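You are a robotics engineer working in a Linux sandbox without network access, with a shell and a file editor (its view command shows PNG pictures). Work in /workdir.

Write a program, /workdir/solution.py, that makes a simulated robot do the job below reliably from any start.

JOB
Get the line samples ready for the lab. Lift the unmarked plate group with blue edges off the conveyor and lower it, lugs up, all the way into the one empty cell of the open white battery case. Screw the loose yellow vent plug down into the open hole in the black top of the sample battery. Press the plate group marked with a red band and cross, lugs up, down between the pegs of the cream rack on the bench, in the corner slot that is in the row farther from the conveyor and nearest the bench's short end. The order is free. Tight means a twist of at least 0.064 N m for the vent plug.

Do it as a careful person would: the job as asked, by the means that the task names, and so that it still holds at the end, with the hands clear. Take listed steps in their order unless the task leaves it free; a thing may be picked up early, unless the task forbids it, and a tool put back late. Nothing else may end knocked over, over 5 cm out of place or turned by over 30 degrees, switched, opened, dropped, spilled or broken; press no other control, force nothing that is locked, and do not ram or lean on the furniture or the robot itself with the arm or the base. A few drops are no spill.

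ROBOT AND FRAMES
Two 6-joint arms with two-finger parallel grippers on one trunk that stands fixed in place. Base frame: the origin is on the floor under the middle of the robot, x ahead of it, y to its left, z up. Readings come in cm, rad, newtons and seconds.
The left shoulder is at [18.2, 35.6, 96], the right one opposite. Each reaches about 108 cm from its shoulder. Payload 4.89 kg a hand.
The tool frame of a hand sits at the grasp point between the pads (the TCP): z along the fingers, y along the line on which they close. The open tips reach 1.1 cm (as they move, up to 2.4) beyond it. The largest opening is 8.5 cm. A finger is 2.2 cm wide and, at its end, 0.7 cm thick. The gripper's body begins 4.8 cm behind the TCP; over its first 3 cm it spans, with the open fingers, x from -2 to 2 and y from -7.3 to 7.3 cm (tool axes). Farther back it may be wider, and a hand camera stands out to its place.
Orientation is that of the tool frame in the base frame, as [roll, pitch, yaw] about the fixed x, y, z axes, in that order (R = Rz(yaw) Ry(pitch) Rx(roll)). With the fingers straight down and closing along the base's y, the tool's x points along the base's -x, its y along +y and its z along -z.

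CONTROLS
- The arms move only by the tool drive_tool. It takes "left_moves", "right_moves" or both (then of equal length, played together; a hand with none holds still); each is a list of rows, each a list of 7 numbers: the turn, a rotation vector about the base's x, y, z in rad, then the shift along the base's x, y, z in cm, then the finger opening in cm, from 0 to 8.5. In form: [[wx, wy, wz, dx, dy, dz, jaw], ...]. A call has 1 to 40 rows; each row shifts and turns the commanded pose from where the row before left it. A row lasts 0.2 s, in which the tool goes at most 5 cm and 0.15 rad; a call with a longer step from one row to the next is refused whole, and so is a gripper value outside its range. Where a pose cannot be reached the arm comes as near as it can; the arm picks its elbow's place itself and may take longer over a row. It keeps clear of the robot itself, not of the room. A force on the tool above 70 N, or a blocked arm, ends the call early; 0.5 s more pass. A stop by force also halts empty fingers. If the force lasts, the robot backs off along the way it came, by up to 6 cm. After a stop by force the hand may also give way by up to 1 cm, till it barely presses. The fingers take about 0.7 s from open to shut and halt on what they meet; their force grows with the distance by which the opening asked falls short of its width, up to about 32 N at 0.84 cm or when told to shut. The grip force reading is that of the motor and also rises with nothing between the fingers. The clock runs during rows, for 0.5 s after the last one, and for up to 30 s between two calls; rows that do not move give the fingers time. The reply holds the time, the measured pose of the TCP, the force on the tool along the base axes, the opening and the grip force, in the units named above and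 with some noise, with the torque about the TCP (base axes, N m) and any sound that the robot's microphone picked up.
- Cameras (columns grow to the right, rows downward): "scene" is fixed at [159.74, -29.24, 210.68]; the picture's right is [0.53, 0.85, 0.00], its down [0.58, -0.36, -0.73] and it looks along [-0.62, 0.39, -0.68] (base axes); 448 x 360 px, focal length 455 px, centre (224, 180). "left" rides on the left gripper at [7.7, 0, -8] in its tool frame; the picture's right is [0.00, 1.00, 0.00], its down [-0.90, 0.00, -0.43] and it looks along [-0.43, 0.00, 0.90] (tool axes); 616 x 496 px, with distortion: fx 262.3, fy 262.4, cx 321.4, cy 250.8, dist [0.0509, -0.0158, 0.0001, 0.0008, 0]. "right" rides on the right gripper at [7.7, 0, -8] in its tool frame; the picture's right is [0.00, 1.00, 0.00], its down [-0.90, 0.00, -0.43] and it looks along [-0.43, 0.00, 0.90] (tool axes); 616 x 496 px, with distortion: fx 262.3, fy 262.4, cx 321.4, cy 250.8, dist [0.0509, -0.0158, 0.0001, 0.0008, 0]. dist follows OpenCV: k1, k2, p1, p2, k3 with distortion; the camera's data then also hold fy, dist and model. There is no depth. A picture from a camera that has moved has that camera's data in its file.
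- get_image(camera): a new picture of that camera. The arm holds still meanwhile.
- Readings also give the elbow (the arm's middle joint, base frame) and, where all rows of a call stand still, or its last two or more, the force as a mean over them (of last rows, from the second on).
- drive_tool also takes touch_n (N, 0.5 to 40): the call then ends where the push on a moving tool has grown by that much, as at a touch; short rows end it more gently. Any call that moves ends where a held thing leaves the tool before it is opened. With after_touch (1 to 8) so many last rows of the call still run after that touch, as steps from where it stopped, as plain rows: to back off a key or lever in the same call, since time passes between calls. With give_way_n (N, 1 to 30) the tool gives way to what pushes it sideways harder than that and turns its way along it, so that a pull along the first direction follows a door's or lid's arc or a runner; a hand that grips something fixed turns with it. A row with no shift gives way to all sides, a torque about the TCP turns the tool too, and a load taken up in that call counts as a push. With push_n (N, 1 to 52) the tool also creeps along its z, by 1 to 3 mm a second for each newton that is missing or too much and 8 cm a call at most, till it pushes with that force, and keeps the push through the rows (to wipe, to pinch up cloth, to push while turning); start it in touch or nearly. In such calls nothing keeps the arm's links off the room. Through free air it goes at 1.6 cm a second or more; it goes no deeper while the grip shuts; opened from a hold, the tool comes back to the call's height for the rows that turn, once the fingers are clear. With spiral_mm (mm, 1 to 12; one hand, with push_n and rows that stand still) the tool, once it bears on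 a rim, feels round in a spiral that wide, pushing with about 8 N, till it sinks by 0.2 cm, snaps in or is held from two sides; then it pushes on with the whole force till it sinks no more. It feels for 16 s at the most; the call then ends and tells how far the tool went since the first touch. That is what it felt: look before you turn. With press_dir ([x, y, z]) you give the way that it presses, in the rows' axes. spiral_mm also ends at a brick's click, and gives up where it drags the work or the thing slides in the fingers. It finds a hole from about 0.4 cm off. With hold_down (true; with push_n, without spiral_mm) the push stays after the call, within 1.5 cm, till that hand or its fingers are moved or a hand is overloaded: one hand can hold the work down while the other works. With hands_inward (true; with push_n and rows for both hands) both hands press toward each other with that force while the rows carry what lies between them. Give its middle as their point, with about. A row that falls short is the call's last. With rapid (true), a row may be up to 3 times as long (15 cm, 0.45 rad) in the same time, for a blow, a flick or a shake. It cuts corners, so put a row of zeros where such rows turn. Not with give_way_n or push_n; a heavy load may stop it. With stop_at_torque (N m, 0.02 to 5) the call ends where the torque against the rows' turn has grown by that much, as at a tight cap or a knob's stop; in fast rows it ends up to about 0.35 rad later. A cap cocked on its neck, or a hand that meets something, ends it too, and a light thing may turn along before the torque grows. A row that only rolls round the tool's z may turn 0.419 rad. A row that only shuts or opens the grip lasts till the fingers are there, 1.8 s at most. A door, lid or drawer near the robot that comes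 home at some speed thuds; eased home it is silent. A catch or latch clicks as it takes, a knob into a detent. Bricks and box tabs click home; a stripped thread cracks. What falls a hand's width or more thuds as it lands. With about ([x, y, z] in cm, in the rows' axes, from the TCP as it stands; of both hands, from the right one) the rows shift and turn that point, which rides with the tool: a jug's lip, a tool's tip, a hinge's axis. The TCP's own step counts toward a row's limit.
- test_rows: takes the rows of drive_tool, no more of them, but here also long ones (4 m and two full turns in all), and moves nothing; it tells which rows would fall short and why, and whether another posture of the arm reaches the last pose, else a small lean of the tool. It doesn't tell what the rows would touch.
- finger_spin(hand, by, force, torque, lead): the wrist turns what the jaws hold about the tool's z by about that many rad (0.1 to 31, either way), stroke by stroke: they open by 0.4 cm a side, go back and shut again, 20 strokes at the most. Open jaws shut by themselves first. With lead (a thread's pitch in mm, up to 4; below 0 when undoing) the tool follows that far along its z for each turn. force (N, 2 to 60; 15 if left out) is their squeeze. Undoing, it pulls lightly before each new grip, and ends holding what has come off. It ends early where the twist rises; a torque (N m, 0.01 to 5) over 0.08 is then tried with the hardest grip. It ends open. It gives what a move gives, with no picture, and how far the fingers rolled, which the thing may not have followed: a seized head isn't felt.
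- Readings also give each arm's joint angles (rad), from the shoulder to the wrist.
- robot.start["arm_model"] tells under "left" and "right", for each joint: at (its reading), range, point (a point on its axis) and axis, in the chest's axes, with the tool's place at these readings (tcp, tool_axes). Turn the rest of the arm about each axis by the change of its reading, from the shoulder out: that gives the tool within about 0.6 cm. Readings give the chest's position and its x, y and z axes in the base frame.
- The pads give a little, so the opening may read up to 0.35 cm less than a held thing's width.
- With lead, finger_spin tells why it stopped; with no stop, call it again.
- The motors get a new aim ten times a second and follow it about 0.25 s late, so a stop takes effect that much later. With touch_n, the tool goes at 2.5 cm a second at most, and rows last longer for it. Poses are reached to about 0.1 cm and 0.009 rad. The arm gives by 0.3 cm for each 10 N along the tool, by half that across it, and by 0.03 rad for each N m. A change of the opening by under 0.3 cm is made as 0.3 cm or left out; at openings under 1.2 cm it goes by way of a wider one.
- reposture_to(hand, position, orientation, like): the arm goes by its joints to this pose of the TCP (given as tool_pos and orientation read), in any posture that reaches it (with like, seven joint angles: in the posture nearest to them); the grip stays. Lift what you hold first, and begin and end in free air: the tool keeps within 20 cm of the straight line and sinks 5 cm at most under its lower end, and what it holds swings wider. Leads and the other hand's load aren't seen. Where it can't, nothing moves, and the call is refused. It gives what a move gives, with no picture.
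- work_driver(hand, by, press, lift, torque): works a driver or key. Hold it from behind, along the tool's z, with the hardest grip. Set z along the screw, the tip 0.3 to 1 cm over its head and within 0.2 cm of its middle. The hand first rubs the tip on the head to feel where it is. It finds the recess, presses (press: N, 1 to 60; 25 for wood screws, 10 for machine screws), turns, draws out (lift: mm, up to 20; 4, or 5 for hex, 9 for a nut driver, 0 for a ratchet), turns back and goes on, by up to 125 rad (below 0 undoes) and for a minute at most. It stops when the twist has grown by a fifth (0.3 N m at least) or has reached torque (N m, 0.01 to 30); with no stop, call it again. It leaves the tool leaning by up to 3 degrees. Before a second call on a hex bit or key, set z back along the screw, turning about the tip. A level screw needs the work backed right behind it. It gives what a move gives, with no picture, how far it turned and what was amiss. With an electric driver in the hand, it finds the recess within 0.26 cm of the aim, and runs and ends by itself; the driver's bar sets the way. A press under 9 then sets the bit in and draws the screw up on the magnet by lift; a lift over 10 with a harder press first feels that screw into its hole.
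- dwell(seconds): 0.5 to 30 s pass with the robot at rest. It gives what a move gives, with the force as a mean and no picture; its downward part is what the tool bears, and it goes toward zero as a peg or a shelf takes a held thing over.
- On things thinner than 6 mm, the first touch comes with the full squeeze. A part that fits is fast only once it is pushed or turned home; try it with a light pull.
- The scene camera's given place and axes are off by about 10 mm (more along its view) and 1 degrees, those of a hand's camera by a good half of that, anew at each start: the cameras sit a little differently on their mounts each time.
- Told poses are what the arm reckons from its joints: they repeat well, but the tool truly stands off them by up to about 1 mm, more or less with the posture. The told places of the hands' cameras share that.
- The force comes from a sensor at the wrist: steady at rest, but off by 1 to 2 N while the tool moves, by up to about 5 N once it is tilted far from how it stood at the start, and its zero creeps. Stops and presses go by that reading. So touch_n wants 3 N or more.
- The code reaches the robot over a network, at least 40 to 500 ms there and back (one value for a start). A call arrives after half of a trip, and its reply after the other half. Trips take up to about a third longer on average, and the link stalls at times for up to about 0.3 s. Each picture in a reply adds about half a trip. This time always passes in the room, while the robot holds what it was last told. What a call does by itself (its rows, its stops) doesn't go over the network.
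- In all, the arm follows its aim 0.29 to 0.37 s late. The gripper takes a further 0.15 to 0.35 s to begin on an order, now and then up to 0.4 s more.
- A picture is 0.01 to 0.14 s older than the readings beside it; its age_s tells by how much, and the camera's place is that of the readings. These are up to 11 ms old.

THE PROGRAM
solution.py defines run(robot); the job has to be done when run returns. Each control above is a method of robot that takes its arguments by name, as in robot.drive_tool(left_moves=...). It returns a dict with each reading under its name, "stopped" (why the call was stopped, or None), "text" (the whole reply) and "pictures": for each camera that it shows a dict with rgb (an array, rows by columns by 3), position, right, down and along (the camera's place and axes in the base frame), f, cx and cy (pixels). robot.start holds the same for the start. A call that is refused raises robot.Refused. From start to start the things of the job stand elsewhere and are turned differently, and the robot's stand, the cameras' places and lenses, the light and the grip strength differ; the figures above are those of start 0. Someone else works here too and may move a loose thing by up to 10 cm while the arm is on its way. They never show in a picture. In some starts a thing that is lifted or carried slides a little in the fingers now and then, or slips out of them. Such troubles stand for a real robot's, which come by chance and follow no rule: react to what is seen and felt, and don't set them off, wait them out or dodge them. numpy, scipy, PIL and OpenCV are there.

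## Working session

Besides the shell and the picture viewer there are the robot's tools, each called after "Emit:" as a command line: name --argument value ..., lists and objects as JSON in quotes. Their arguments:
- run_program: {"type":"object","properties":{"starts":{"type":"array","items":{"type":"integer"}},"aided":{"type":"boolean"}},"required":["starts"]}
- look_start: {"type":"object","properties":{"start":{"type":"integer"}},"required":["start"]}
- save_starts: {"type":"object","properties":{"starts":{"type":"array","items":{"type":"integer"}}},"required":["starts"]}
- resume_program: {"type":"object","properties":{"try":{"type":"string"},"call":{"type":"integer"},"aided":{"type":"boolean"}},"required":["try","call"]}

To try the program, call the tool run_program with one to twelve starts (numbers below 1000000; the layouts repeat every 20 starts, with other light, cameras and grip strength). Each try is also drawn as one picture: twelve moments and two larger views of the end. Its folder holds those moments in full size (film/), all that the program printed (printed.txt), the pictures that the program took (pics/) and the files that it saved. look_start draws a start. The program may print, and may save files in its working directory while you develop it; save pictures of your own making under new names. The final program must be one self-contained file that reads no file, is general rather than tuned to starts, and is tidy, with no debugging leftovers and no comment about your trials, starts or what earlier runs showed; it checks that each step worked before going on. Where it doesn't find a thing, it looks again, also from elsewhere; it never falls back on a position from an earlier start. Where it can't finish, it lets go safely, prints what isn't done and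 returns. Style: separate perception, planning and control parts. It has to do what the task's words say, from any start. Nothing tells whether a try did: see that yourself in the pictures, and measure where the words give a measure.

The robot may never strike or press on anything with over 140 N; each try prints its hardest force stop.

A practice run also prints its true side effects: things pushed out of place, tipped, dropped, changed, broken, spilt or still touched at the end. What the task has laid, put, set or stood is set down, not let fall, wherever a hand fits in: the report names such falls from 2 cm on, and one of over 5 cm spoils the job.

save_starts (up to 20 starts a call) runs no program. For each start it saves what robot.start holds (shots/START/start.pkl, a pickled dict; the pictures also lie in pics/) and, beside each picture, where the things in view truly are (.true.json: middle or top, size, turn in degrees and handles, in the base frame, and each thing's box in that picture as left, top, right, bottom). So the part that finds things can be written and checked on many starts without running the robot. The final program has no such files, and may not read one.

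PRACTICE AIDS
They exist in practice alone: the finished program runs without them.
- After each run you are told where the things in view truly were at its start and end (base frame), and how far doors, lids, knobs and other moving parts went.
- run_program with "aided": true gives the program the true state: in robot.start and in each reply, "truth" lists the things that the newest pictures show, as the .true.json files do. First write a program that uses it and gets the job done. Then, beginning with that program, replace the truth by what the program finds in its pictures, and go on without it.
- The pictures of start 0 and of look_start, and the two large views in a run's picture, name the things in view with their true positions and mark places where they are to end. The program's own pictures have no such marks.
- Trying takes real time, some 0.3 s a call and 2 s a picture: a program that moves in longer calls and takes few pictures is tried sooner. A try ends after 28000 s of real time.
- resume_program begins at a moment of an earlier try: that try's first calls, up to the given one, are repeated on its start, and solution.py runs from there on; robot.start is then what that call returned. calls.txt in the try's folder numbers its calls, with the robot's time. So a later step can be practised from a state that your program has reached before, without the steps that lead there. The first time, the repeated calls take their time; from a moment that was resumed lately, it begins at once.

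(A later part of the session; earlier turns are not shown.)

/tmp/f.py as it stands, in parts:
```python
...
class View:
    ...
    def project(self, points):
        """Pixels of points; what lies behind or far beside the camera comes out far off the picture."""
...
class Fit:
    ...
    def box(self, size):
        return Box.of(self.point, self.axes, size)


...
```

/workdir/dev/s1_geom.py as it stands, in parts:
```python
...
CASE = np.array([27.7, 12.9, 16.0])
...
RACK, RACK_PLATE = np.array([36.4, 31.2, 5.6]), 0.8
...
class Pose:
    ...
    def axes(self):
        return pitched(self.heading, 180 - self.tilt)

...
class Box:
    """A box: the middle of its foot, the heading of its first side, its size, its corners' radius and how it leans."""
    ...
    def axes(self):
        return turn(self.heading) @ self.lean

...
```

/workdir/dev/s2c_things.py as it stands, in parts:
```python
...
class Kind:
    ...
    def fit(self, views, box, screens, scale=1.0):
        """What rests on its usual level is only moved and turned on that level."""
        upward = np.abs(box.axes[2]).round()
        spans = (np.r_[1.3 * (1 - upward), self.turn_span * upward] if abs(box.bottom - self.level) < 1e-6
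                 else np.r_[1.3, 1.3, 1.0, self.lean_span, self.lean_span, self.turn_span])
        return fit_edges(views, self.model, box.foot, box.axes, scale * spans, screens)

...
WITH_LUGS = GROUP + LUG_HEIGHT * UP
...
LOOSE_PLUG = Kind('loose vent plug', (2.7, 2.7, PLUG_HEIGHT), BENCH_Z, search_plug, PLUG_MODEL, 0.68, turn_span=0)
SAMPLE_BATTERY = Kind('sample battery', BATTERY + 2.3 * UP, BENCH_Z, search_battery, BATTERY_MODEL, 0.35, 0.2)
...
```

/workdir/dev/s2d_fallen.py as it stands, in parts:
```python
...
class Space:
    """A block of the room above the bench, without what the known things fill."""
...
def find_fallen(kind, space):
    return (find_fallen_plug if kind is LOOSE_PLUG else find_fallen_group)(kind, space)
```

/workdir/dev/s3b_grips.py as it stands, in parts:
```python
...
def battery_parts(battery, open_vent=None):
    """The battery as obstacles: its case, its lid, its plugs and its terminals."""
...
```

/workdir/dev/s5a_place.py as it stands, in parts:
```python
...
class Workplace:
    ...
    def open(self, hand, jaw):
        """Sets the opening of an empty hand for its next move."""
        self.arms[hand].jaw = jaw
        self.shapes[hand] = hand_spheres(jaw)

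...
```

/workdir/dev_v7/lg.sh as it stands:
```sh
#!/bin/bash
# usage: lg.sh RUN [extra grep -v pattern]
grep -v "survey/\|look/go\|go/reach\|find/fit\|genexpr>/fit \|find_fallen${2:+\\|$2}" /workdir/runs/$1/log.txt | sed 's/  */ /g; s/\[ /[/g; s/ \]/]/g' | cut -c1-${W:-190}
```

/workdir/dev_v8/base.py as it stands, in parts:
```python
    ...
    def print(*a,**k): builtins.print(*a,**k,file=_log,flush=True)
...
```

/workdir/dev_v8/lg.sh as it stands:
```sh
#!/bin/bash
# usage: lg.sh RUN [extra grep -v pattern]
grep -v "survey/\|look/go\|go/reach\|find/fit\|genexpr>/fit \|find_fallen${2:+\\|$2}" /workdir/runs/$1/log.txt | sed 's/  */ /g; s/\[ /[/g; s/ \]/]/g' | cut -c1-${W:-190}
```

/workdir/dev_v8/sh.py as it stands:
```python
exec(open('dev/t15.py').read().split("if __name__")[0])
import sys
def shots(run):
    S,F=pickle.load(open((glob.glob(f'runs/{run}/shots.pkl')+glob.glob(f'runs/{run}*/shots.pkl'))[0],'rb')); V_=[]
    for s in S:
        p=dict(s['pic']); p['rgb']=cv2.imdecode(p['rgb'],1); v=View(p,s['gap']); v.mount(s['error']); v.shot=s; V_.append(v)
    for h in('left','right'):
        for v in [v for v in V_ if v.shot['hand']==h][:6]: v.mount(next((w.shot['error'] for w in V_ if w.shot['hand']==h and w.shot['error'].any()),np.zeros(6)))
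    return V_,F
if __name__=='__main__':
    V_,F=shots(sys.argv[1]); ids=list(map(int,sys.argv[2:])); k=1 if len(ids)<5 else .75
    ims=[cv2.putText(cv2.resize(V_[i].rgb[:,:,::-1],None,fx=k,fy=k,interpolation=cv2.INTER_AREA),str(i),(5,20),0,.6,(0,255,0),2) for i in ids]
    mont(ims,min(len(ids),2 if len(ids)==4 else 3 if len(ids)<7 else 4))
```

```bash
cd /workdir; cat dev/s5b_job.py
```

```text
# ======================================================================================================
# The job
# ======================================================================================================

ROUNDS, TRIES = 3, 4
TIGHT = 0.064               # N m
FEELS = sorted(itertools.product((0, 0.3, -0.3, 0.6, -0.6), (0, 0.3, -0.3)), key=np.linalg.norm)[:11]


class Step:
    """One of the three parts of the job: work on it, make sure that it is done, and try again if it is not."""
    title, hand, kind = '', 'right', None
    bulk, landing_force = np.zeros((0, 4)), 4.0

    def __init__(self, place):
        self.place, self.arm = place, place.arms[self.hand]
        self.grip = None
        self.hold = None            # how the thing sits in the hand
        self.way_up = []            # the poses by which it was lifted
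        self.way_back = None        # a free pose that the hand can go straight back to from a tight place

    def complete(self):
        for _ in range(TRIES):
            try:
                self.work()
                self.check()
                return True
            except Trouble as trouble:
                print(f'Trying to {self.title}: {trouble}.')
                self.recover()
                if isinstance(trouble, DeadEnd):
                    break
        return False

    def recover(self):
        """Gets the hand clear. What it still holds is set down, what it has lost is looked for."""
        with attempting(f'put the {self.kind.name} back'):
            self.arm.grip(self.arm.jaw)
            if self.laden():
                self.back_off()
                self.put_back()
        with attempting('get the hand clear'):
            if self.laden():
                self.arm.meets(-30 * UP, 8, 0.5)
            foot = self.held()[0] if self.hold else None
            self.let_go()
            if foot is not None:
                self.arm.move(plan_lift(self.hand, self.arm.pose, 7), 2.0)
                self.place.trace(self.hand, self.kind, foot)

    def held(self):
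        """The held thing's foot and axes."""
        return self.hold.seen_from(*self.arm.frame)

    def laden(self):
        return self.hold is not None and self.arm.gap > 0.5

    def check_hold(self):
        if not self.arm.holds(self.grip.width):
            raise Trouble(f'the {self.kind.name} is not in the fingers, which are {self.arm.gap:.1f} cm apart')

    def obstacles(self):
        return self.place.obstacles(self.hand, self.kind)

    def prepare(self):
        """Finds the thing and plans for it. If it stands or lies so that there is no plan, it is first shifted."""
        for _ in range(6):
            thing, _ = self.place.locate(self.hand, self.kind)
            if plan := self.plan_for(thing):
                return plan
            if not (move := self.plan_shift(thing)):
                break
            self.shift(move)
        raise DeadEnd(f'no grip reaches the {self.kind.name} as it stands or lies')

    def good_places(self, headings):
        """Free places on the bench from which there is a plan."""
        points = self.place.open_places(self.kind)
        boxes = [Box(point, heading, self.kind.size) for point in points for heading in headings]
        return [box for box in boxes if box.shifted(UP).clearance(self.obstacles()) > 1.4 and self.plan_for(box)]

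    def shift(self, move):
        self.take(move, 5)
        end = move.path[-1] if move.path else move.grip.pose(self.hand, move.target)
        if move.path:
            self.hold, self.way_back = None, None
            self.arm.move(move.path, 0.7, touch_n=30)
        else:
            self.grip = replace(self.grip, width=max(self.arm.gap, 1.0))
            self.lift(move.thing.bottom + 5)
            self.carry(end.shifted(5 * UP))
            self.arm.meets(-6 * UP, self.landing_force)
        self.place.note(self.kind, move.target.shifted(at_height(self.arm.pose.point - end.point, 0)))
        self.way_back = plan_lift(self.hand, self.arm.pose, 5)[-1]
        self.let_go()

    def take(self, move, height):
        """Closes the hand on the thing, after a last look at it from `height` above."""
        self.grip, pose = move.grip, move.grip.pose(self.hand, move.thing)
        hover = plan_lift(self.hand, pose, height)[-1]
        self.place.open(self.hand, self.grip.opening)
        self.place.go(self.hand, hover, tolerance=0.2)
        self.place.confirm(self.kind, [self.place.picture(self.hand)])
        self.way_back = hover
        if self.arm.meets(pose.point - self.arm.pose.point, 6, 1.0):
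            raise Trouble(f'the fingers met something on their way to the {self.kind.name}')
        self.arm.grip(0)
        self.hold, self.way_up = self.grip.hold, [pose]

    def lift(self, foot_z):
        """Lifts the thing until its foot, even if it swings down, is at `foot_z`."""
        hanging_z = self.arm.pose.point[2] - np.linalg.norm(self.hold.point)
        path = plan_lift(self.hand, self.way_up[0], max(3.0, foot_z - hanging_z))
        load = np.c_[self.hold.point + self.bulk[:, :3] @ self.hold.axes.T, self.bulk[:, 3]]
        self.place.shapes[self.hand] = np.vstack([hand_spheres(self.grip.width), load])
        self.way_up, self.way_back = self.way_up + path, None
        self.arm.move(path, 1.0)
        self.check_hold()

    def carry(self, goal):
        self.place.go(self.hand, goal, 2.5, 0.25, self.kind)
        self.check_hold()

    def put_back(self):
        self.carry(self.way_up[-1])
        self.way_back = self.way_up[-1]
        if not self.arm.move(self.way_up[::-1], 0.5, touch_n=10):
            self.arm.meets(-0.5 * UP, 6)
        self.let_go()

    def let_go(self, widest=WIDE):
        self.place.open(self.hand, min(widest, self.grip.opening if self.grip else 8.5))
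        self.arm.grip(self.arm.jaw)
        self.hold = None
        self.back_off()

    def back_off(self):
        goal, self.way_back = self.way_back, None
        if goal:
            self.arm.move([goal], 1.2)

    def feel_top(self, hand, point, heading, tilt, force, above=2.5):
        """Presses on a point with the shut fingers; returns how much higher than that it was met."""
        arm, pose = self.place.arms[hand], lug_pose(point, heading, tilt, 0.0, 0.0)
        self.place.open(hand, 0.0)
        self.place.go(hand, pose.shifted(above * UP), tolerance=0.15)
        arm.meets(-(above + 1.8) * UP, force, 0.2)
        excess = arm.pose.point[2] - pose.point[2]
        arm.shift(2.5 * UP)
        return excess


class GroupStep(Step):
    held_model, bulk, landing_force = None, GROUP_SPHERES, 12.0

    def plan_shift(self, group):
        """Sets the group down in a good place. If its faces cannot be gripped, it is moved by a lug or pushed."""
        obstacles, places = self.obstacles(), self.good_places(range(0, 360, 45))

        def by_grip(box):
            return (plan_transfer(self.hand, FALLEN_GROUP_GRIPS, both_ways(box), places, obstacles)
                    or box.tilt > 12 and plan_stand_up(self.hand, box, obstacles))

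        move = by_grip(group)
        if move or min(group.foot[2], group.middle[2] - 4) > BENCH_Z + 2.5:
            return move
        if group.tilt > 12:
            return plan_push(self.hand, group, obstacles, by_grip)
        return plan_pull(self.hand, group, self.place.open_places(self.kind)[0], obstacles)

    def held_box(self):
        return Box.of(*self.held(), WITH_LUGS)

    def over(self, pocket, z):
        return self.hold.pose_for(self.hand, replace(pocket, foot=at_height(pocket.foot, z)))

    def side_views(self):
        """Pictures of the hanging group, taken by the other hand."""
        second = other(self.hand)
        self.place.open(second, 8.5)
        views = self.place.look(second, self.held()[0] + UP, 26, 25, (-10, 25), self.place.screens(self.kind))
        self.check_hold()
        return views

    def fit_held(self, views):
        """Of the places that the group may have slid or swung to, the one at which most of its edges agree."""
        tcp, tool_axes = self.arm.frame
        holds = [(tcp - slide * UP, tool_axes) for slide in range(5)]
        holds += [(tcp, tool_axes @ pitched(0, swing)) for swing in (-42, -28, -14, 14, 28, 42)]
        fits = [fit_edges(views, self.held_model, *self.grip.hold.seen_from(*frame), [1.2, 0.2, 0.8, 0, 7, 0])
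                for frame in holds]
        return max(fits, key=lambda fit: (fit.score - 0.3) * fit.samples)

    def correct_hold(self, fit):
        """The group may have slid or turned between the fingers."""
        if fit.samples < 20 or fit.score < 0.3:
            raise Trouble(f'the {self.kind.name} does not show in the hand as it should')
        self.hold = Hold.of(fit.point, fit.axes, *self.arm.frame)


class RackRedGroup(GroupStep):
    title = 'press the red-marked plate group into the rack'
    kind, held_model = RED_GROUP, RED_GROUP_MODEL + BLUE_GROUP_MODEL
    slot, pressed = None, False

    def find_slot(self):
        """The rack is screwed to the bench, so one close look at it is enough."""
        place = self.place
        if place.conveyor is None:
            place.locate('left', BLUE_GROUP)
        rack, _ = place.locate('right', PEG_RACK, lambda box: rack_slot(box, place.conveyor).foot)
        return rack_slot(rack, place.conveyor)

    def plan_for(self, group):
        return plan_transfer('right', BENCH_GRIPS, both_ways(group), both_ways(self.slot), self.obstacles())

    def work(self):
        if self.pressed:
            return
        self.slot = self.slot or self.find_slot()
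        move = self.prepare()
        self.take(move, 8)
        self.lift(move.thing.bottom + 4)
        self.carry(self.over(move.target, PEG_Z + 4))
        self.press_in(move.target)
        self.place.note(RED_GROUP, move.target)
        self.way_back = self.arm.pose.shifted(8 * UP)
        self.let_go(6.0)
        self.pressed = True

    def measure_hold(self):
        """Where the hand's own camera shows too little of the group, the second hand helps."""
        fit = self.fit_held([self.place.picture('right')])
        if fit.samples < 120 or fit.score < 0.6:
            fit = self.fit_held(self.side_views() + [self.place.picture('right')])
            self.place.park('left')
        self.correct_hold(fit)

    def press_in(self, slot):
        """Presses the group down between the pegs. If it only bears on them, it is lifted and tried a little aside."""
        def seated():
            return self.held()[0][2] < (slot.foot[2] + PEG_Z) / 2 - 0.2

        for x, y in FEELS[:5]:
            self.measure_hold()
            self.way_back = self.over(slot, PEG_Z + 4)
            self.arm.reach([self.over(replace(slot, foot=slot.point(x, y)), PEG_Z + 2.5)], 1.0)
            stopped = self.arm.shift((slot.foot[2] - self.held()[0][2] - 1.5) * UP, 0.5, touch_n=20)
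            self.check_hold()
            if not (stopped and seated()):
                self.measure_hold()
            if seated():
                return
            self.arm.shift((PEG_Z + 3 - self.held()[0][2]) * UP)
            self.check_hold()
        raise Trouble('the group does not go down between the pegs')

    def check(self):
        place, slot = self.place, self.slot
        views = place.look('right', slot.point(0, 0, 2), 27, 0, (-30, 40), place.screens())
        fit = fit_edges(views, RED_GROUP_MODEL, slot.foot, slot.axes, [0.8, 0.8, 1.5, 0, 0, 0])
        self.pressed = RED_GROUP.convincing(fit) and np.linalg.norm(fit.point - slot.foot) < 0.6
        if not self.pressed:
            place.trace('right', RED_GROUP, slot.point(0, 0, RACK[2]))
            raise Trouble('the group does not show at the bottom of its slot')


class LoadBlueGroup(GroupStep):
    title = 'lower the blue-edged plate group into the case'
    hand, kind, held_model = 'left', BLUE_GROUP, BLUE_GROUP_MODEL
    cell_x = None

    def cell(self, case):
        foot = case.point(self.cell_x, 0, CASE_FLOOR)
        return min(both_ways(Box(foot, case.heading + 90, WITH_LUGS)),
                   key=lambda way: abs(wrap(way.heading - bearing(foot - arm_base('left')))))

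    def cell_is_empty(self):
        case, views = self.place.locate('left', OPEN_CASE)
        empty = empty_cells(views, case)
        if len(empty) > 1 or not empty and self.cell_x is None:
            self.place.survey('left', [OPEN_CASE])
            raise Trouble(f'the case shows {len(empty)} empty cells')
        if empty:
            self.cell_x = empty[0]
        return bool(empty)

    def work(self):
        place = self.place
        seen_outside = self.cell_x is not None and BLUE_GROUP in place.places
        if seen_outside:
            place.locate('left', OPEN_CASE)
        elif not self.cell_is_empty():
            return
        self.take(self.prepare(), 5)
        self.lift(RIM_Z + 4)
        self.carry(self.over(self.cell(place.places[OPEN_CASE]), RIM_Z + 4))
        cell = self.line_up()
        self.enter(cell)
        pose = self.arm.pose
        lowest = pose.point[2] - tip_reach(GROUP[1]) * cosd(pose.tilt) - 1.1 * sind(pose.tilt)
        if self.arm.meets((RIM_Z + 0.6 - lowest) * UP, 10, 0.5):
            raise Trouble('the group sticks in the cell')
        self.hand_over(cell)

    def check(self):
        """The cell has to show plates, and the lug has to be felt as low as it is with the group on the floor."""
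        place = self.place
        if self.cell_is_empty():
            raise Trouble('the cell is still empty')
        place.park('left')
        cell = self.cell(place.places[OPEN_CASE])
        heading, tilt = plan_lug_grip('right', cell, cell.foot[2], 5.5, place.obstacles('right', OPEN_CASE))
        excess = self.feel_top('right', cell.point(LUG_X, 0, WITH_LUGS[2]), heading, tilt, 10, 4.5)
        if abs(excess) > 0.5:
            raise Trouble(f'the lug of the group in the case stands {excess:.1f} cm too high')

    def plan_for(self, group):
        return plan_belt_grip('left', group, self.place.conveyor, self.obstacles())

    def plan_shift(self, group):
        conveyor = self.place.conveyor
        if group.tilt < 25 and abs((group.foot - conveyor.foot) @ direction(conveyor.heading)) < 12:
            return plan_drag('left', group, conveyor, self.obstacles())
        return super().plan_shift(group)

    def line_up(self):
        """The second hand looks at the hanging group and the case together; returns the cell as it sees it."""
        views = self.side_views()
        self.correct_hold(self.fit_held(views + [self.place.picture('left')]))
        return self.cell(self.place.confirm(OPEN_CASE, views, [self.held_box()]))

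    def enter(self, cell):
        """Feels the foot of the group in past the rim of the cell, a little aside if it bears on the rim."""
        self.way_back = self.over(cell, RIM_Z + 3)
        for x, y in FEELS:
            aim = self.over(replace(cell, foot=cell.point(x, y)), RIM_Z - 2)
            self.arm.reach([replace(aim, point=at_height(aim.point, self.arm.pose.point[2]))], 1.0)
            if not self.arm.meets((aim.point[2] - self.arm.pose.point[2]) * UP, 3.5):
                return
            self.arm.shift(UP)
            self.check_hold()
        raise Trouble('the group does not go into the cell')

    def hand_over(self, cell):
        """The fingers that hold the faces do not fit into the cell, so the second hand lowers the group by a lug."""
        second = self.place.arms['right']
        height = self.take_lug(cell)
        self.way_back = self.arm.pose.drawn_back(8)
        self.place.note(BLUE_GROUP, None)
        self.let_go(5.5)
        second.shift(-0.25 * direction(cell.heading) - 1.0 * UP, 0.4)
        second.shift((0.3 - height) * UP, 0.4, touch_n=14)
        self.free_second_hand()

    def take_lug(self, cell):
        """The second hand feels for the top of the free lug and grips it; returns how high the group hangs."""
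        place, second = self.place, self.place.arms['right']
        place.shapes['left'] = hand_spheres(GROUP[1])
        group = replace(cell, foot=at_height(cell.foot, self.held()[0][2]))
        obstacles = place.obstacles('right', OPEN_CASE, BLUE_GROUP)
        heading, tilt = plan_lug_grip('right', group, cell.foot[2], 3.5, obstacles)
        lug = group.point(LUG_X, 0, WITH_LUGS[2])
        for _ in range(3):
            lug = lug + self.feel_top('right', lug, heading, tilt, 3) * UP
            self.check_hold()
            grip = lug_pose(lug, heading, tilt, LUG_DEPTH)
            place.open('right', LUG_OPEN)
            second.reach([grip.shifted(2 * UP)], 1.0)
            if not second.meets(grip.point - second.pose.point, 5, 0.4):
                second.grip(0)
                if second.holds(LUG_WIDTH):
                    return lug[2] - WITH_LUGS[2] - cell.foot[2]
            self.free_second_hand()
        raise Trouble('the second hand gets no hold of the lug')

    def free_second_hand(self):
        second = self.place.arms['right']
        if second.pose.point[2] < RIM_Z + 8:
            self.place.open('right', LUG_WIDTH + 0.5)
            second.grip(second.jaw)
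            second.shift(4 * UP)

    def recover(self):
        with attempting('get the second hand clear'):
            self.free_second_hand()
            self.place.park('right')
        super().recover()


class ScrewInPlug(Step):
    title = 'screw the vent plug into the sample battery'
    kind = LOOSE_PLUG
    vent, plan, tight = None, None, False

    def hole_is_open(self):
        battery, views = self.place.locate('right', SAMPLE_BATTERY)
        vents = open_vents(views, battery)
        if len(vents) > 1 or not vents and self.plan is None:
            raise Trouble(f'the battery shows {len(vents)} open holes')
        if vents:
            self.vent, self.tight = vents[0], False
        return bool(vents)

    def hole(self):
        return self.place.places[SAMPLE_BATTERY].point(self.vent, VENT_Y, BATTERY[2])

    def work(self):
        if self.hole_is_open():
            self.bring()
        elif not self.tight:
            self.return_to_plug()
        if not self.tight:
            self.screw()

    def check(self):
        if self.hole_is_open():
            raise Trouble('the hole is still open')

    def obstacles(self):
        lid = battery_parts(self.place.places[SAMPLE_BATTERY], self.vent)
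        return self.place.obstacles('right', LOOSE_PLUG, SAMPLE_BATTERY) + lid

    def plan_for(self, plug):
        return plan_plug('right', plug, self.hole(), self.obstacles())

    def plan_shift(self, plug):
        return plan_plug_shift('right', plug, self.good_places([0]), self.obstacles())

    def shift(self, move):
        """On its side the plug's ends look much alike, but it is known which way round it was laid down."""
        super().shift(move)
        self.place.trace('right', LOOSE_PLUG, move.target.foot)
        plug = self.place.places.get(LOOSE_PLUG)
        if plug and abs(plug.tilt - 90) < 45 and plug.axes[:, 2] @ move.target.axes[:, 2] < -0.2:
            self.place.note(LOOSE_PLUG, plug.end_for_end)

    def bring(self):
        """Picks the plug up and sets it on the neck of its hole."""
        place, arm = self.place, self.arm
        self.plan = self.prepare()
        self.take(self.plan.pick, 6)
        self.check_hold()
        self.lift(self.hole()[2] + 3.5)
        seated = self.hold.pose_for('right', Box(self.hole(), self.plan.first, self.kind.size))
        self.carry(seated.shifted(3.5 * UP))
        place.confirm(SAMPLE_BATTERY, [place.picture('right')])
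        self.way_back = seated.shifted(4 * UP)
        arm.reach([seated.shifted(1.8 * UP)], 1.0, 0.08)
        if not arm.meets(-3.0 * UP, 4, 0.15):
            raise Trouble('the plug met no neck')
        self.hold = None
        place.note(LOOSE_PLUG, None)

    def return_to_plug(self):
        """Brings the open fingers round the plug that already sits on its neck."""
        grip = plug_pose(self.hole() + 0.4 * UP, self.plan.first, self.plan.tilt)
        self.place.note(LOOSE_PLUG, None)
        self.place.open('right', PLUG_OPEN)
        self.place.go('right', grip.shifted(3 * UP), tolerance=0.1)
        self.way_back = self.arm.pose
        if self.arm.meets(-3 * UP, 5):
            raise Trouble('the fingers met something on their way round the plug')
        self.arm.grip(0)

    def screw(self):
        """Turns stroke by stroke until the plug stands against the fingers with more than the twist asked for."""
        arm, axis, span, firm_strokes = self.arm, self.hole(), self.plan.first - self.plan.last, 0
        lowest = plug_pose(axis, 0, self.plan.tilt).point[2]
        squeeze = 2 * PLUG_RADIUS - 0.2 - 0.84 * min(1.0, 24 / float(arm.reading('gripper_force')))
        shares = np.linspace(0, 1, int(span / 4) + 2)
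        points, axes = stacked([arm.pose.turned_about(axis, -span * share) for share in shares])
        for _ in range(int(900 / span)):
            arm.grip(squeeze)
            self.check_hold()
            sink = THREAD_LEAD * span / 360 if arm.pose.point[2] > lowest + 0.12 else 0
            arm.follow(points - np.outer(sink * shares, UP), axes)
            loaded, lever = arm.load, arm.frame[0] - axis
            arm.grip(PLUG_OPEN)
            force, torque = loaded - arm.load
            twist = torque[2] + np.cross(lever, force)[2] / 100
            firm_strokes = firm_strokes + 1 if twist > 1.4 * TIGHT else 0
            if firm_strokes == 2:
                self.tight, self.way_back = True, arm.pose.shifted(4 * UP)
                self.let_go()
                return
            too_high = max(0.0, arm.pose.point[2] - lowest - 0.5)
            arm.follow(points[::-1] - np.outer(too_high * shares, UP), axes[::-1])
        raise Trouble('the plug does not come tight')

    def let_go(self, widest=PLUG_OPEN):
        super().let_go(widest)


def run(robot):
    place = Workplace(robot)
    for hand in ('right', 'left'):
        with attempting('look over the room'):
            place.survey(hand, IN_SIGHT[hand])
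    undone = [step(place) for step in (ScrewInPlug, RackRedGroup, LoadBlueGroup)]
    for _ in range(ROUNDS):
        undone = [step for step in undone if not step.complete()]
    for hand in PARKED:
        with attempting(f'draw the {hand} hand back'):
            place.park(hand)
    print(f'Not done: {"; ".join(step.title for step in undone)}.' if undone else 'The job is done.')
```

```bash
cd /workdir; cat dev/t15.py | head -40; cat dev/t45.py; ls runs | tail -30; W=220 dev/lg.sh 039_start148 | head -90
```

```text
exec(open('dev/data.py').read())
def overlay(v,model,point,axes,c,size,layer=None,out=500):
    c=v.project(c); k=out/size; M=np.array([[k,0,out/2-c[0]*k],[0,k,out/2-c[1]*k]])
    src=v.rgb[:,:,::-1] if layer is None else cv2.cvtColor((v.layer(layer).clip(0,1)*255).astype(np.uint8),cv2.COLOR_GRAY2BGR)
    im=cv2.warpAffine(np.ascontiguousarray(src),M,(out,out),flags=cv2.INTER_CUBIC)
    for part,col in zip(model,[(0,255,0),(0,0,255),(255,255,0),(0,255,255)]):
        w=point+part.points@axes.T; t=v.place-w; f=np.einsum('nkj,nj->nk',part.faces@axes.T,t)/np.linalg.norm(t,axis=1)[:,None]
        flat=(part.faces[:,0]==-part.faces[:,1]).all(1); sh=(f[:,0]>.25*flat)&(f[:,1]<0)
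        for p in v.project(w[sh]): cv2.circle(im,tuple(np.round((M@[*p,1])*4).astype(int)),4,col,-1,shift=2)
    return im
if __name__=='__main__':
  ims=[]
  for r in ('018_start7','019_start9','019_start0'):
    W,T=load(r); B=T['blue']; v=W['left']['blue0']; s=262/np.linalg.norm(B.point(0,0,7)-v.place)*27
    for l in (None,'violet'): ims.append(overlay(v,BLUE_GROUP_MODEL,B.foot,turn(45),B.point(-2,0,7.5),s,l,560))
  mont(ims[::2]+ims[1::2],3)
exec(open("dev/sh.py").read().rsplit("if __name__",1)[0])
from multiprocessing import Pool
def one(run):
    out=[]
    try: V_,F=shots(run)
    except Exception as e: return out
    seen=set()
    for f in F:
        if 'fit_held' not in f['who'] or tuple(f['views']) in seen: continue
        seen.add(tuple(f['views'])); vs=[V_[i] for i in f['views']]
        red=vs[-1].shot['hand']=='right'; M=RED_GROUP_MODEL+BLUE_GROUP_MODEL if red else BLUE_GROUP_MODEL
        T=[t for v in vs for t in v.shot['truth'] if t['name']==('red-crossed plate group' if red else 'plate group')]
        if not T: continue
        fits=[fit_edges(vs,M,f['point']-s*UP,f['axes'],[1.2,.2,.8,0,7,0]) for s in range(-1,5)]
        c=np.array(T[-1]['centre']); err=lambda g:(g.point+g.axes[:,2]*7.55-c)@g.axes
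        slid=f['point'][2]+7.55-c[2]
        a=max(fits[1:5],key=lambda g:g.score); b=max(fits[1:],key=lambda g:(g.score-.5)*g.samples); d=max(fits,key=lambda g:(g.score-.5)*g.samples); e=max(fits[1:],key=lambda g:(g.score-.3)*g.samples)
        out.append('%s %s n%d slid %.1f tilt %d | %s %.2f/%d | %.2f | %.2f | %.2f'%(run,'red' if red else 'blu',len(vs),slid,T[-1]['tilt'],err(a),a.score,a.samples,err(b)[2],err(d)[2],err(e)[2]))
    return out
runs=sorted(r.split('/')[1] for r in glob.glob('runs/0[23]*/shots.pkl'))
with Pool(8) as p:
    R=[l for o in p.map(one,runs) for l in o]
print('\n'.join(sorted(R,key=lambda l:l.split()[1:3])))
036_start109
036_start110
036_start111
037_start102
037_start107
037_start109
038_start112
038_start113
038_start114
038_start116
038_start117
038_start118
038_start119
038_start121
038_start122
038_start124
038_start129
038_start135
039_start140
039_start141
039_start142
039_start143
039_start144
039_start145
039_start146
039_start147
039_start148
039_start149
039_start150
039_start151
 fit refit/fit [12, 13] [65.77 -20.54 90.] 2.3 pitch -0.0 moved [0. 0.04 0.] 0.63/0.52/405 
 fit refit/fit [14, 15] [55.88 2.11 90.] 0.0 pitch -0.0 moved [-0.02 -0.04 0.] 0.91/0.91/48 
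 fit confirm/fit [16] [55.88 2.04 90.] 0.0 pitch -0.0 moved [0. -0.07 0.] 0.90/0.90/24 
#38 90 r take/meets/shift [55.93 1.93 92.88] 102/20.0 F [-0.7 0.1 -0.1] T [-0.02 -0.1 -0.04] g 4.73 0.2 {'touch_n': 6} 
#39 93 r bring/take/grip [55.94 1.92 92.88] 102/20.0 F [-0.5 0.2 -0.1] T [-0.04 -0.08 -0.03] g 2.69 31.0 
#40 98 r bring/lift/move [55.89 1.9 113.64] 102/20.0 F [-0.5 -0.4 -0.4] T [0.05 -0.06 -0.05] g 2.69 31.2 
PRINT Trying to screw the vent plug into the sample battery: the right hand stopped in row 7 (right hand): the held thing left the tool; the commanded pose is now the measured one.
#42 102 r recover/grip [54.76 -12.63 113.75] 73/20.2 F [-0.3 -0.2 -0.6] T [0.04 -0.06 -0.01] g 0.0 23.3 
#43 105 r let_go/let_go/grip [54.76 -12.63 113.76] 73/20.2 F [-0.1 0.1 -0.5] T [0. -0.04 -0.01] g 3.67 0.1 
#44 106 r recover/move [54.76 -12.62 120.82] 73/20.4 F [-0.1 0. -1.] T [0.05 -0.05 -0.02] g 3.67 0.1 
 fit refit/fit [22, 23] [65.77 -20.54 90.] 2.3 pitch -0.0 moved [0. 0. 0.] 0.62/0.51/374 
 fit refit/fit [24, 25] [63.37 -18.45 107.85] 0.0 pitch -0.0 moved [0.04 0. 0.2] 0.83/0.83/26 
 fit confirm/fit [26] [63.37 -18.45 107.58] 0.0 pitch -0.0 moved [0. 0. -0.27] 0.00/0.00/0 
#65 156 r take/meets/shift [63.38 -18.49 110.46] 142/0.2 F [-0.1 0.6 0.4] T [-0.1 -0.01 0.01] g 4.68 0.1 {'touch_n': 6} 
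#66 159 r bring/take/grip [63.41 -18.45 110.48] 142/0.2 F [1. 2.2 1.] T [-0.06 -0.08 0.03] g 2.69 31.5 
#67 161 r bring/lift/move [63.24 -18.54 113.48] 142/-0.2 F [-0.5 0.2 -0.6] T [-0.03 -0.07 -0.01] g 0.0 22.1 stopped in row 4 (right hand): the held thing left the tool; the commanded pose is now the
PRINT Trying to screw the vent plug into the sample battery: the right hand stopped in row 4 (right hand): the held thing left the tool; the commanded pose is now the measured one.
#68 163 r recover/grip [63.29 -18.55 113.44] 142/-0.2 F [-0.6 0.5 -0.4] T [-0.08 -0.08 -0.01] g 0.0 22.3 
#69 165 r let_go/let_go/grip [63.29 -18.55 113.44] 142/-0.2 F [-0.5 0.4 0.2] T [-0.07 -0.07 -0.01] g 3.67 0.1 
#70 167 r recover/move [63.28 -18.53 120.49] 142/-0.2 F [0.7 0.9 -0.8] T [-0.14 0.1 -0.02] g 3.67 0.1 
 fit refit/fit [32, 33] [65.73 -20.56 90.] 2.5 pitch -0.0 moved [-0.04 -0.02 0.] 0.62/0.52/372 
 fit refit/fit [34, 35] [56.89 -11.89 89.32] -116.6 pitch -57.3 moved [-2.13 -0.45 -0.41] 0.89/0.89/24 
 fit refit/fit [42, 43] [55.82 -13.04 89.54] 45.0 pitch 57.3 moved [1.81 -0.32 0.44] 0.86/0.86/48 
 fit refit/fit [56, 57] [63.29 -18.45 107.96] 0.0 pitch -0.0 moved [0.14 -0.02 -0.09] 0.79/0.79/28 
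 fit confirm/fit [58] [63.29 -18.45 107.55] 0.0 pitch -0.0 moved [0. 0. -0.4] 0.00/0.00/0 
#135 319 r take/meets/shift [63.28 -18.45 110.57] 142/-0.1 F [-0.2 0.5 0.6] T [-0.1 -0.03 -0.01] g 4.68 0.1 {'touch_n': 6} 
#136 322 r bring/take/grip [63.3 -18.43 110.59] 142/-0.1 F [0.7 2. 0.6] T [-0.12 -0.02 0.04] g 2.69 30.8 
#137 324 r bring/lift/move [63.33 -18.43 111.14] 142/0.9 F [0.4 2.9 -33.5] T [0.04 -0.06 -0.12] g 2.69 28.1 
PRINT Trying to screw the vent plug into the sample battery: the right hand stopped in row 1 (right hand): the held thing left the tool; the commanded pose is now the measured one.
#139 326 r recover/grip [63.26 -18.55 114.17] 142/0.2 F [0.1 0.3 -0.6] T [-0.05 0.01 -0.01] g 0.0 23.2 
#140 329 r let_go/let_go/grip [63.26 -18.55 114.17] 142/0.2 F [-0.1 0.5 -0.5] T [-0.08 -0.01 -0.02] g 3.67 0.0 
#141 330 r recover/move [63.25 -18.52 121.2] 142/0.2 F [-0.3 0.8 -0.3] T [-0.12 -0.03 -0.01] g 3.67 0.0 
 fit refit/fit [64, 65] [65.71 -20.56 90.] 2.5 pitch -0.0 moved [-0.02 0. 0.] 0.61/0.50/371 
 fit refit/fit [66, 67] [56.89 -11.86 89.24] -116.6 pitch -57.3 moved [-2.11 -0.37 -0.45] 0.87/0.87/24 
 fit refit/fit [74, 75] [58.77 -18.68 107.87] 0.0 pitch -0.0 moved [0.02 -0.04 -0.05] 0.76/0.76/28 
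 fit confirm/fit [76] [58.77 -18.68 107.6] 0.0 pitch -0.0 moved [0. 0. -0.27] 0.00/0.00/0 
#178 422 r take/meets/shift [58.82 -18.68 110.48] 144/0.4 F [-0.3 0.9 0.2] T [-0.13 -0.03 0.] g 4.68 0.1 {'touch_n': 6} 
#179 425 r bring/take/grip [58.81 -18.67 110.49] 144/0.4 F [0.4 1.3 0.5] T [-0.12 0.02 0.] g 2.69 31.1 
#180 426 r bring/lift/move [58.74 -18.75 110.95] 144/0.6 F [2.6 3.2 -44.4] T [-0.19 -0.03 -0.03] g 2.69 31.7 
PRINT Trying to screw the vent plug into the sample battery: the right hand stopped in row 1 (right hand): the held thing left the tool; the commanded pose is now the measured one.
#182 429 r recover/grip [58.7 -18.73 113.51] 142/-0.2 F [-0.2 0. -0.2] T [-0.02 -0.04 -0.01] g 0.0 23.2 
#183 432 r let_go/let_go/grip [58.7 -18.73 113.51] 142/-0.2 F [-0.4 0.5 -0.3] T [-0.09 -0.07 -0.01] g 3.67 0.1 
#184 434 r recover/move [58.71 -18.76 120.52] 142/-0.2 F [0.3 0.7 -0.4] T [-0.11 0.03 -0.01] g 3.67 0.2 
 fit refit/fit [82, 83] [90.83 4.97 90.] 45.3 pitch -0.0 moved [-0.04 0.06 0.] 0.56/0.32/274 
 fit refit/fit [84, 85] [35.06 3.93 90.] 45.2 pitch -0.0 moved [-0.02 0.08 0.] 0.80/0.76/311 
 fit confirm/fit [86] [35.11 3.95 90.] 45.0 pitch -0.0 moved [0.04 -0.02 0.] 0.64/0.58/136 
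#205 486 r take/meets/shift [35.36 4.14 101.02] 45/20.1 F [0. -0.6 -0.6] T [0.11 -0.04 0.02] g 7.0 0.1 {'touch_n': 6} 
#206 489 r work/take/grip [35.31 4.19 101.02] 45/20.0 F [-0.9 1.2 -0.6] T [-0.07 -0.1 -0.02] g 3.92 30.7 
#207 492 r work/lift/move [35.33 4.07 110.56] 45/20.1 F [0.9 0.4 -13.3] T [0.03 0.01 0.] g 3.92 30.1 
 fit measure_hold/fit_held [87] [75.56 5.52 99.46] 45.2 pitch 0.4 moved [-0.09 -0.03 -0.1] 0.83/0.74/179 
 fit measure_hold/fit_held [87] [75.55 5.52 99.43] 45.2 pitch 0.4 moved [-0.11 -0.03 0.87] 0.83/0.77/179 
 fit measure_hold/fit_held [87] [75.56 5.52 96.13] 45.2 pitch 0.1 moved [-0.09 -0.03 -1.43] 0.58/0.00/230 
 fit measure_hold/fit_held [87] [75.59 5.55 96.13] 45.2 pitch -0.2 moved [-0.05 -0.03 -0.43] 0.58/0.00/230 
 fit measure_hold/fit_held [87] [75.59 5.55 96.09] 45.2 pitch 0.1 moved [-0.05 -0.03 0.53] 0.57/0.00/231 
#211 501 r press_in/reach/move [75.81 5.78 109.25] 45/20.2 F [0.2 -0.1 -12.4] T [0.06 -0.02 0.] g 3.92 29.7 
#212 505 r work/press_in/shift [75.81 5.82 101.99] 45/20.9 F [-0.9 0. -7.9] T [0.15 -0.23 0.] g 3.89 28.2 {'touch_n': 20} TOUCH
#213 508 r work/let_go/grip [75.8 5.84 101.92] 45/20.4 F [-0.2 -0.1 -0.8] T [0.04 -0.07 -0.01] g 6.05 0.0 
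#214 510 r let_go/back_off/move [75.74 5.81 109.98] 45/20.8 F [0.1 0.2 -1.] T [0.02 -0.04 -0.02] g 6.05 0.0 
 fit check [88, 89] [75.54 5.51 90.75] 45.3 pitch -0.0 moved [-0.13 -0.01 -0.05] 0.67/0.46/294 
 fit refit/fit [90, 91] [61.29 20.18 90.] 45.0 pitch -0.0 moved [-0.02 0.02 0.] 0.87/0.76/546 
 fit refit/fit [92, 93] [100.57 61.12 92.] 44.6 pitch -0.0 moved [-0.14 0.04 0.] 0.84/0.82/305 
 fit confirm/fit [94] [100.54 61.12 92.] 44.9 pitch -0.0 moved [-0.02 0.02 0.] 0.83/0.79/76 
#230 541 l take/meets/shift [99.83 60.42 104.67] 45/50.0 F [-1.4 1.1 -0.3] T [-0.08 -0.19 -0.2] g 7.03 0.2 {'touch_n': 6} 
#231 543 l work/take/grip [99.85 60.45 104.75] 44/50.0 F [-0.7 4.3 -0.3] T [0.36 -0.69 -0.18] g 3.89 29.7 
#232 548 l work/lift/move [99.79 60.28 122.6] 44/49.7 F [-1.9 0.9 -12.4] T [-0.16 -0.15 -0.25] g 3.89 29.5 
 fit line_up/fit_held [95, 96, 97] [62.35 22.42 109.38] -44.7 pitch 2.3 moved [-0.81 -0.05 -0.59] 0.71/0.68/278 
 fit line_up/fit_held [95, 96, 97] [62.35 22.42 109.38] -44.7 pitch 2.6 moved [-0.86 -0.05 0.4] 0.72/0.69/279 
 fit line_up/fit_held [95, 96, 97] [62.28 22.49 107.35] -44.7 pitch 2.6 moved [-0.91 -0.05 -0.63] 0.57/0.51/278 
 fit line_up/fit_held [95, 96, 97] [62.27 22.5 107.35] -44.7 pitch 2.6 moved [-0.96 -0.05 0.37] 0.57/0.52/278 
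 fit line_up/fit_held [95, 96, 97] [62.21 22.56 106.22] -44.7 pitch 2.9 moved [-1.05 -0.05 0.24] 0.51/0.45/278 
 fit confirm/fit [95, 96] [61.26 20.09 90.] 44.9 pitch -0.0 moved [-0.09 -0.04 0.] 0.85/0.83/346 
#239 565 l enter/reach/move [62.32 22.37 122.62] -45/52.8 F [-1.1 0.7 -10.8] T [0.07 0.04 0.05] g 3.84 29.4 
#240 569 l enter/meets/shift [62.29 22.42 117.25] -45/52.8 F [-0.5 0. -10.4] T [0.15 0.09 0.06] g 3.84 29.0 {'touch_n': 3.5} 
#241 574 l work/meets/shift [62.25 22.37 108.88] -45/53.0 F [-1.1 -0.1 -10.4] T [0.09 0.03 0.07] g 3.84 29.3 {'touch_n': 10} 
#243 580 r feel_top/meets/shift [65.68 18.4 113.31] 45/15.2 F [-0.2 0.4 -0.6] T [-0.04 -0.06 -0.03] g 0.0 24.8 {'touch_n': 3} TOUCH
#244 581 r feel_top/meets/shift [65.71 18.35 113.24] 45/15.2 F [-0.2 -0.6 1.8] T [0. -0.02 0.] g 0.0 24.3 {'touch_n': 3} TOUCH
#245 583 r take_lug/feel_top/shift [65.67 18.39 115.7] 45/15.2 F [0. 0.3 -0.8] T [-0.01 -0.02 -0.02] g 0.0 24.7 
#246 585 r take_lug/reach/move [65.61 18.37 114.24] 45/15.3 F [0.7 0. 0.3] T [0.01 0.1 0.03] g 3.0 0.1 
#247 586 r take_lug/reach/move [65.73 18.32 114.11] 45/14.7 F [-0.1 0. 0.2] T [-0.01 -0.02 -0.01] g 3.0 0.0 
#248 588 r take_lug/meets/shift [65.72 18.32 112.19] 45/14.7 F [0.6 -0.3 0.2] T [0.03 0.08 0.02] g 3.0 0.0 {'touch_n': 5} 
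#249 591 r hand_over/take_lug/grip [65.64 18.34 112.16] 45/14.7 F [-0.8 1.1 -0.4] T [0.03 0.02 -0.01] g 1.2 31.0 
#250 593 l hand_over/let_go/grip [62.33 22.34 108.75] -45/52.9 F [-1.1 0.3 1.4] T [0.02 -0.04 0.07] g 5.49 0.1 
#251 596 l let_go/back_off/move [57.71 26.86 113.59] -45/53.0 F [-0.8 -0.3 1.4] T [0.07 -0.03 0.09] g 5.49 0.0 
#252 597 r work/hand_over/shift [65.47 18.57 110.89] 45/14.7 F [-1.1 1.4 -6.] T [-0.13 -0.11 0.06] g 1.2 30.6 
#253 601 r work/hand_over/shift [65.47 18.52 107.03] 45/15.0 F [-0.6 1.5 6.5] T [-0.02 0.05 0.02] g 1.2 30.6 {'touch_n': 14} 
#254 603 r hand_over/free_second_hand/grip [65.34 18.66 107.] 45/15.0 F [-3.1 2.6 -1.] T [0.07 0. 0.02] g 1.6 0.0 
#255 605 r hand_over/free_second_hand/shift [65.45 18.45 110.4] 45/14.5 F [-0.3 0.3 -0.8] T [-0.02 -0.07 -0.04] g 1.68 0.1 
 fit refit/fit [98, 99] [61.29 20.15 90.] 45.0 pitch -0.0 moved [-0.02 -0.02 0.] 0.87/0.73/540 
#263 630 r feel_top/meets/shift [65.75 18.51 108.05] 45/10.1 F [-0.3 0.3 1.] T [-0.06 -0.02 -0.02] g 0.0 21.2 {'touch_n': 10} TOUCH
#264 632 r feel_top/meets/shift [65.73 18.49 108.06] 45/10.4 F [0.4 -0.1 1.1] T [0.03 0.04 0.01] g 0.0 20.9 {'touch_n': 10} TOUCH
```

```bash
cd /workdir; cat dev/data.py; cat dev/t20.py; cat > dev/t46.py <<'E'
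exec(open("dev/sh.py").read().rsplit("if __name__",1)[0])
import time
V_,F=shots('039_start148')
bat=Box(np.array([65.77,-20.54,90.]),2.3,SAMPLE_BATTERY.size)
case=Box(np.array([61.29,20.18,90.]),45,CASE); red=Box(np.array([35.06,3.93,90.]),45,WITH_LUGS); rack=Box(np.array([90.83,4.97,90.]),45.3,RACK)
solids=battery_parts(bat)+[case,red]
foot=np.array([54.76,-12.63,110.])
t=time.time()
sp=Space(V_[17:22],solids,foot[:2]-26,foot[:2]+26)
p=find_fallen(LOOSE_PLUG,sp); print(time.time()-t,p and (p.middle,p.tilt,p.axes[:,2],p.bottom))
for ids in ([34,35],[42,43],[66,67]):
    if p:
        f=LOOSE_PLUG.fit([V_[i] for i in ids],p,[bat,case,red]); b=f.box(LOOSE_PLUG.size); print(ids,b.middle,b.tilt,b.axes[:,2],f.score,f.samples,b.bottom)
for i in (17,18,19,20,21,34,35):
    print(i,V_[i].place,V_[i].project(p.middle) if p else None)
E
python dev/t46.py; tail -5 runs/039_start148/printed.txt; ls runs/039_start148
```

```text
import glob,pickle,os,time
exec(''.join(open(f).read() for f in sorted(glob.glob('dev/s[123]*.py'))))
np.set_printoptions(precision=2,suppress=True,linewidth=200)
U=direction(45); V=direction(135)
RUNS=sorted(r.split('/')[1] for r in glob.glob('runs/01[89]_*/shots.pkl'))
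def load(run,calib=True):
    S=pickle.load(open(f'runs/{run}/shots.pkl','rb')); W={'left':{},'right':{}}; T={}; plugs=set()
    for s in S:
        p=dict(s['pic']); p['rgb']=cv2.imdecode(p['rgb'],1); v=View(p,s['gap']); v.shot=s; W[s['hand']][s['name']]=v
        for t in s['truth']:
            T[t['name']]=t
            if t['name']=='vent plug': plugs.add(tuple(t['centre']))
    T['plugs']=np.array(sorted(plugs,key=lambda c:c[2]))
    f=f'v/cal_{run}.pkl'
    if not os.path.exists(f):
        E={}
        for h in W:
            c=Camera()
            for n,v in W[h].items():
                c.add(v)
                if n=='s5': c.calibrate(); E[h,'survey']=c.error.copy()
            c.calibrate(); E[h]=c.error
        pickle.dump(E,open(f,'wb'))
    E=pickle.load(open(f,'rb'))
    for h in W:
        for v in W[h].values(): v.mount(E[h] if calib is True else E[h,calib])
    T['E']=E
    red=at_height(T['red-crossed plate group']['centre'],90); T['red']=Box(red,45,GROUP)
    T['blue']=Box(at_height(T['plate group']['centre'],92),45,GROUP); T['case']=Box(at_height(T['empty battery case']['centre'],90),45,CASE)
    b=T['dry sample battery']; T['bat']=Box(at_height(b['centre'],90),b['yaw']+90,BATTERY); T['slot']=np.array(T['fourth rack slot']['top'])
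    return W,T
def plane(v,O,A,B,ra,rb,res,grid=1,gamma=1):
    a=np.arange(ra[0],ra[1],res); b=np.arange(rb[1],rb[0],-res)
    P=O+a[None,:,None]*A+b[:,None,None]*B
    uv=v.project(P).astype(np.float32)
    im=cv2.remap(v.rgb[:,:,::-1].copy(),uv[...,0],uv[...,1],cv2.INTER_CUBIC); im=(255*(im/255)**gamma).astype(np.uint8)
    if grid:
        for x in np.arange(np.ceil(ra[0]/grid)*grid,ra[1],grid):
            for y in np.arange(np.ceil(rb[0]/grid)*grid,rb[1],grid):
                cv2.circle(im,(int(round((x-ra[0])/res)),int(round((rb[1]-y)/res))),1 if (x%5 or y%5) else 2,(0,255,0) if (x%5 or y%5) else (0,0,255),-1)
        for x in np.arange(np.ceil(ra[0]/5)*5,ra[1],5): cv2.putText(im,'%d'%x,(int((x-ra[0])/res),12),0,.4,(255,0,255),1)
        for y in np.arange(np.ceil(rb[0]/5)*5,rb[1],5): cv2.putText(im,'%d'%y,(0,int((rb[1]-y)/res)),0,.4,(255,0,255),1)
    return im
def mont(ims,cols,out='v/a.png'):
    H=max(i.shape[0] for i in ims);W=max(i.shape[1] for i in ims)
    ims=[np.pad(i,((0,H-i.shape[0]),(0,W-i.shape[1]),(0,0))) for i in ims]
    while len(ims)%cols: ims.append(ims[0]*0)
    cv2.imwrite(out,np.vstack([np.hstack(ims[i:i+cols]) for i in range(0,len(ims),cols)]))
exec(open('dev/data.py').read())
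import json,sys
def layout(s):
    T={}; plugs=[]
    for f in glob.glob(f'shots/{s}/pics/*.true.json'):
        d=json.load(open(f)); d=d if isinstance(d,list) else d.get('things',d)
        for t in d:
            T[t['name']]=t
    slot=at_height(T['plate group']['centre']-56.8*U-21.7*V,90.8); b=T['dry sample battery']
    blue=Box(at_height(T['plate group']['centre'],92),45,WITH_LUGS)
    red=at_height(T['red-crossed plate group']['centre'],90) if 'red-crossed plate group' in T else slot+[-39.6,-.7,-.8]
    return dict(slot=Box(slot,45,WITH_LUGS),rack=Box(slot+10.25*U-11.25*V-.8*UP,45,RACK),blue=blue,red=Box(red,45,WITH_LUGS),case=Box(red+[26.2,16.3,0],45,CASE),
      bat=Box(at_height(b['centre'],90),b['yaw']+90,SAMPLE_BATTERY.size),plug=Box(at_height(slot-16.5*U+11.45*V,90),0,LOOSE_PLUG.size))
def laden(G): return np.vstack([hand_spheres(G.width),np.c_[G.hold.point+GROUP_SPHERES[:,:3]@G.hold.axes.T,GROUP_SPHERES[:,3]]])
if __name__=='__main__':
  for s in range(20):
    L=layout(s); F=furniture(L['rack'],L['blue']); t=time.time(); o=[]
    def tr(f):
        try: return f()
        except Trouble as e: return str(e)
    obs=F+[L['case'],L['rack']]+battery_parts(L['bat'])
    m=plan_transfer('right',BENCH_GRIPS,both_ways(L['red']),both_ways(L['slot']),obs); G=m.grip
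    a=G.pose('right',m.thing).shifted(4*UP)
    b=G.pose('right',m.target).shifted(8.8*UP); o.append('%.1f/%.1f'%assess('right',[b,b.shifted(-3.2*UP)],laden(G),obs[:-1])); w=tr(lambda:route('right',a,b,laden(G),obs,True))
    o+=[(m.thing.heading,G.local.tilt,round(13.3-float(G.local.point[2]),1),G.opening,m.target.heading),w if isinstance(w,str) else [(*p.point.round().astype(int).tolist(),int(p.heading)) for p in w[:-1]]]
    r=plan_plug('right',L['plug'],L['bat'].point(CELL_X[0],VENT_Y,BATTERY[2]),F+[L['case'],L['red'],L['rack']]+battery_parts(L['bat'],CELL_X[0])); o.append(r and 't%d pick %d %d..%d'%(r.tilt,r.pick.thing.heading,r.first,r.last))
    g=L['blue']
    while (m:=plan_belt_grip('left',g,L['blue'],F+[L['case']])) is None:
        P=plan_drag('left',g,L['blue'],F+[L['case']]); o.append('drag t%d'%(P.grip.local.tilt)); g=P.target
    print(s,*o,'%.1fs'%(time.time()-t))
4.6989617347717285 (array([ 55.73, -12.53,  91.35]), 90.0, array([0.62, 0.79, 0.  ]), np.float64(90.0))
[34, 35] [ 55.77 -12.48  91.35] 90.0 [0.62 0.79 0.  ] 0.7625412229949938 24 90.0
[42, 43] [ 55.72 -12.45  91.35] 90.0 [0.62 0.79 0.  ] 0.7598089060190699 48 90.0
[66, 67] [ 55.75 -12.44  91.35] 90.0 [0.62 0.79 0.  ] 0.7459300719353424 24 90.0
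17 [ 47.71 -17.31 126.44] [321.79 180.49]
18 [ 53.91 -20.9  126.45] [318.15 174.76]
19 [ 46.69 -10.18 126.51] [325.82 179.7 ]
20 [ 60.72 -18.62 126.51] [320.74 170.51]
21 [ 51.2   -4.6  126.47] [331.21 176.64]
34 [ 45.52 -13.32 121.43] [325.65 199.74]
35 [ 51.06 -21.75 121.45] [326.92 199.53]
Trying to screw the vent plug into the sample battery: the right hand stopped in row 1 (right hand): the held thing left the tool; the commanded pose is now the measured one.
Trying to screw the vent plug into the sample battery: the right hand stopped in row 1 (right hand): the held thing left the tool; the commanded pose is now the measured one.
Trying to screw the vent plug into the sample battery: no grip reaches the loose vent plug as it stands or lies.
Trying to screw the vent plug into the sample battery: no grip reaches the loose vent plug as it stands or lies.
Not done: screw the vent plug into the sample battery.
calls.txt
film
film.png
log.txt
pics
printed.txt
shots.pkl
solution.py
```

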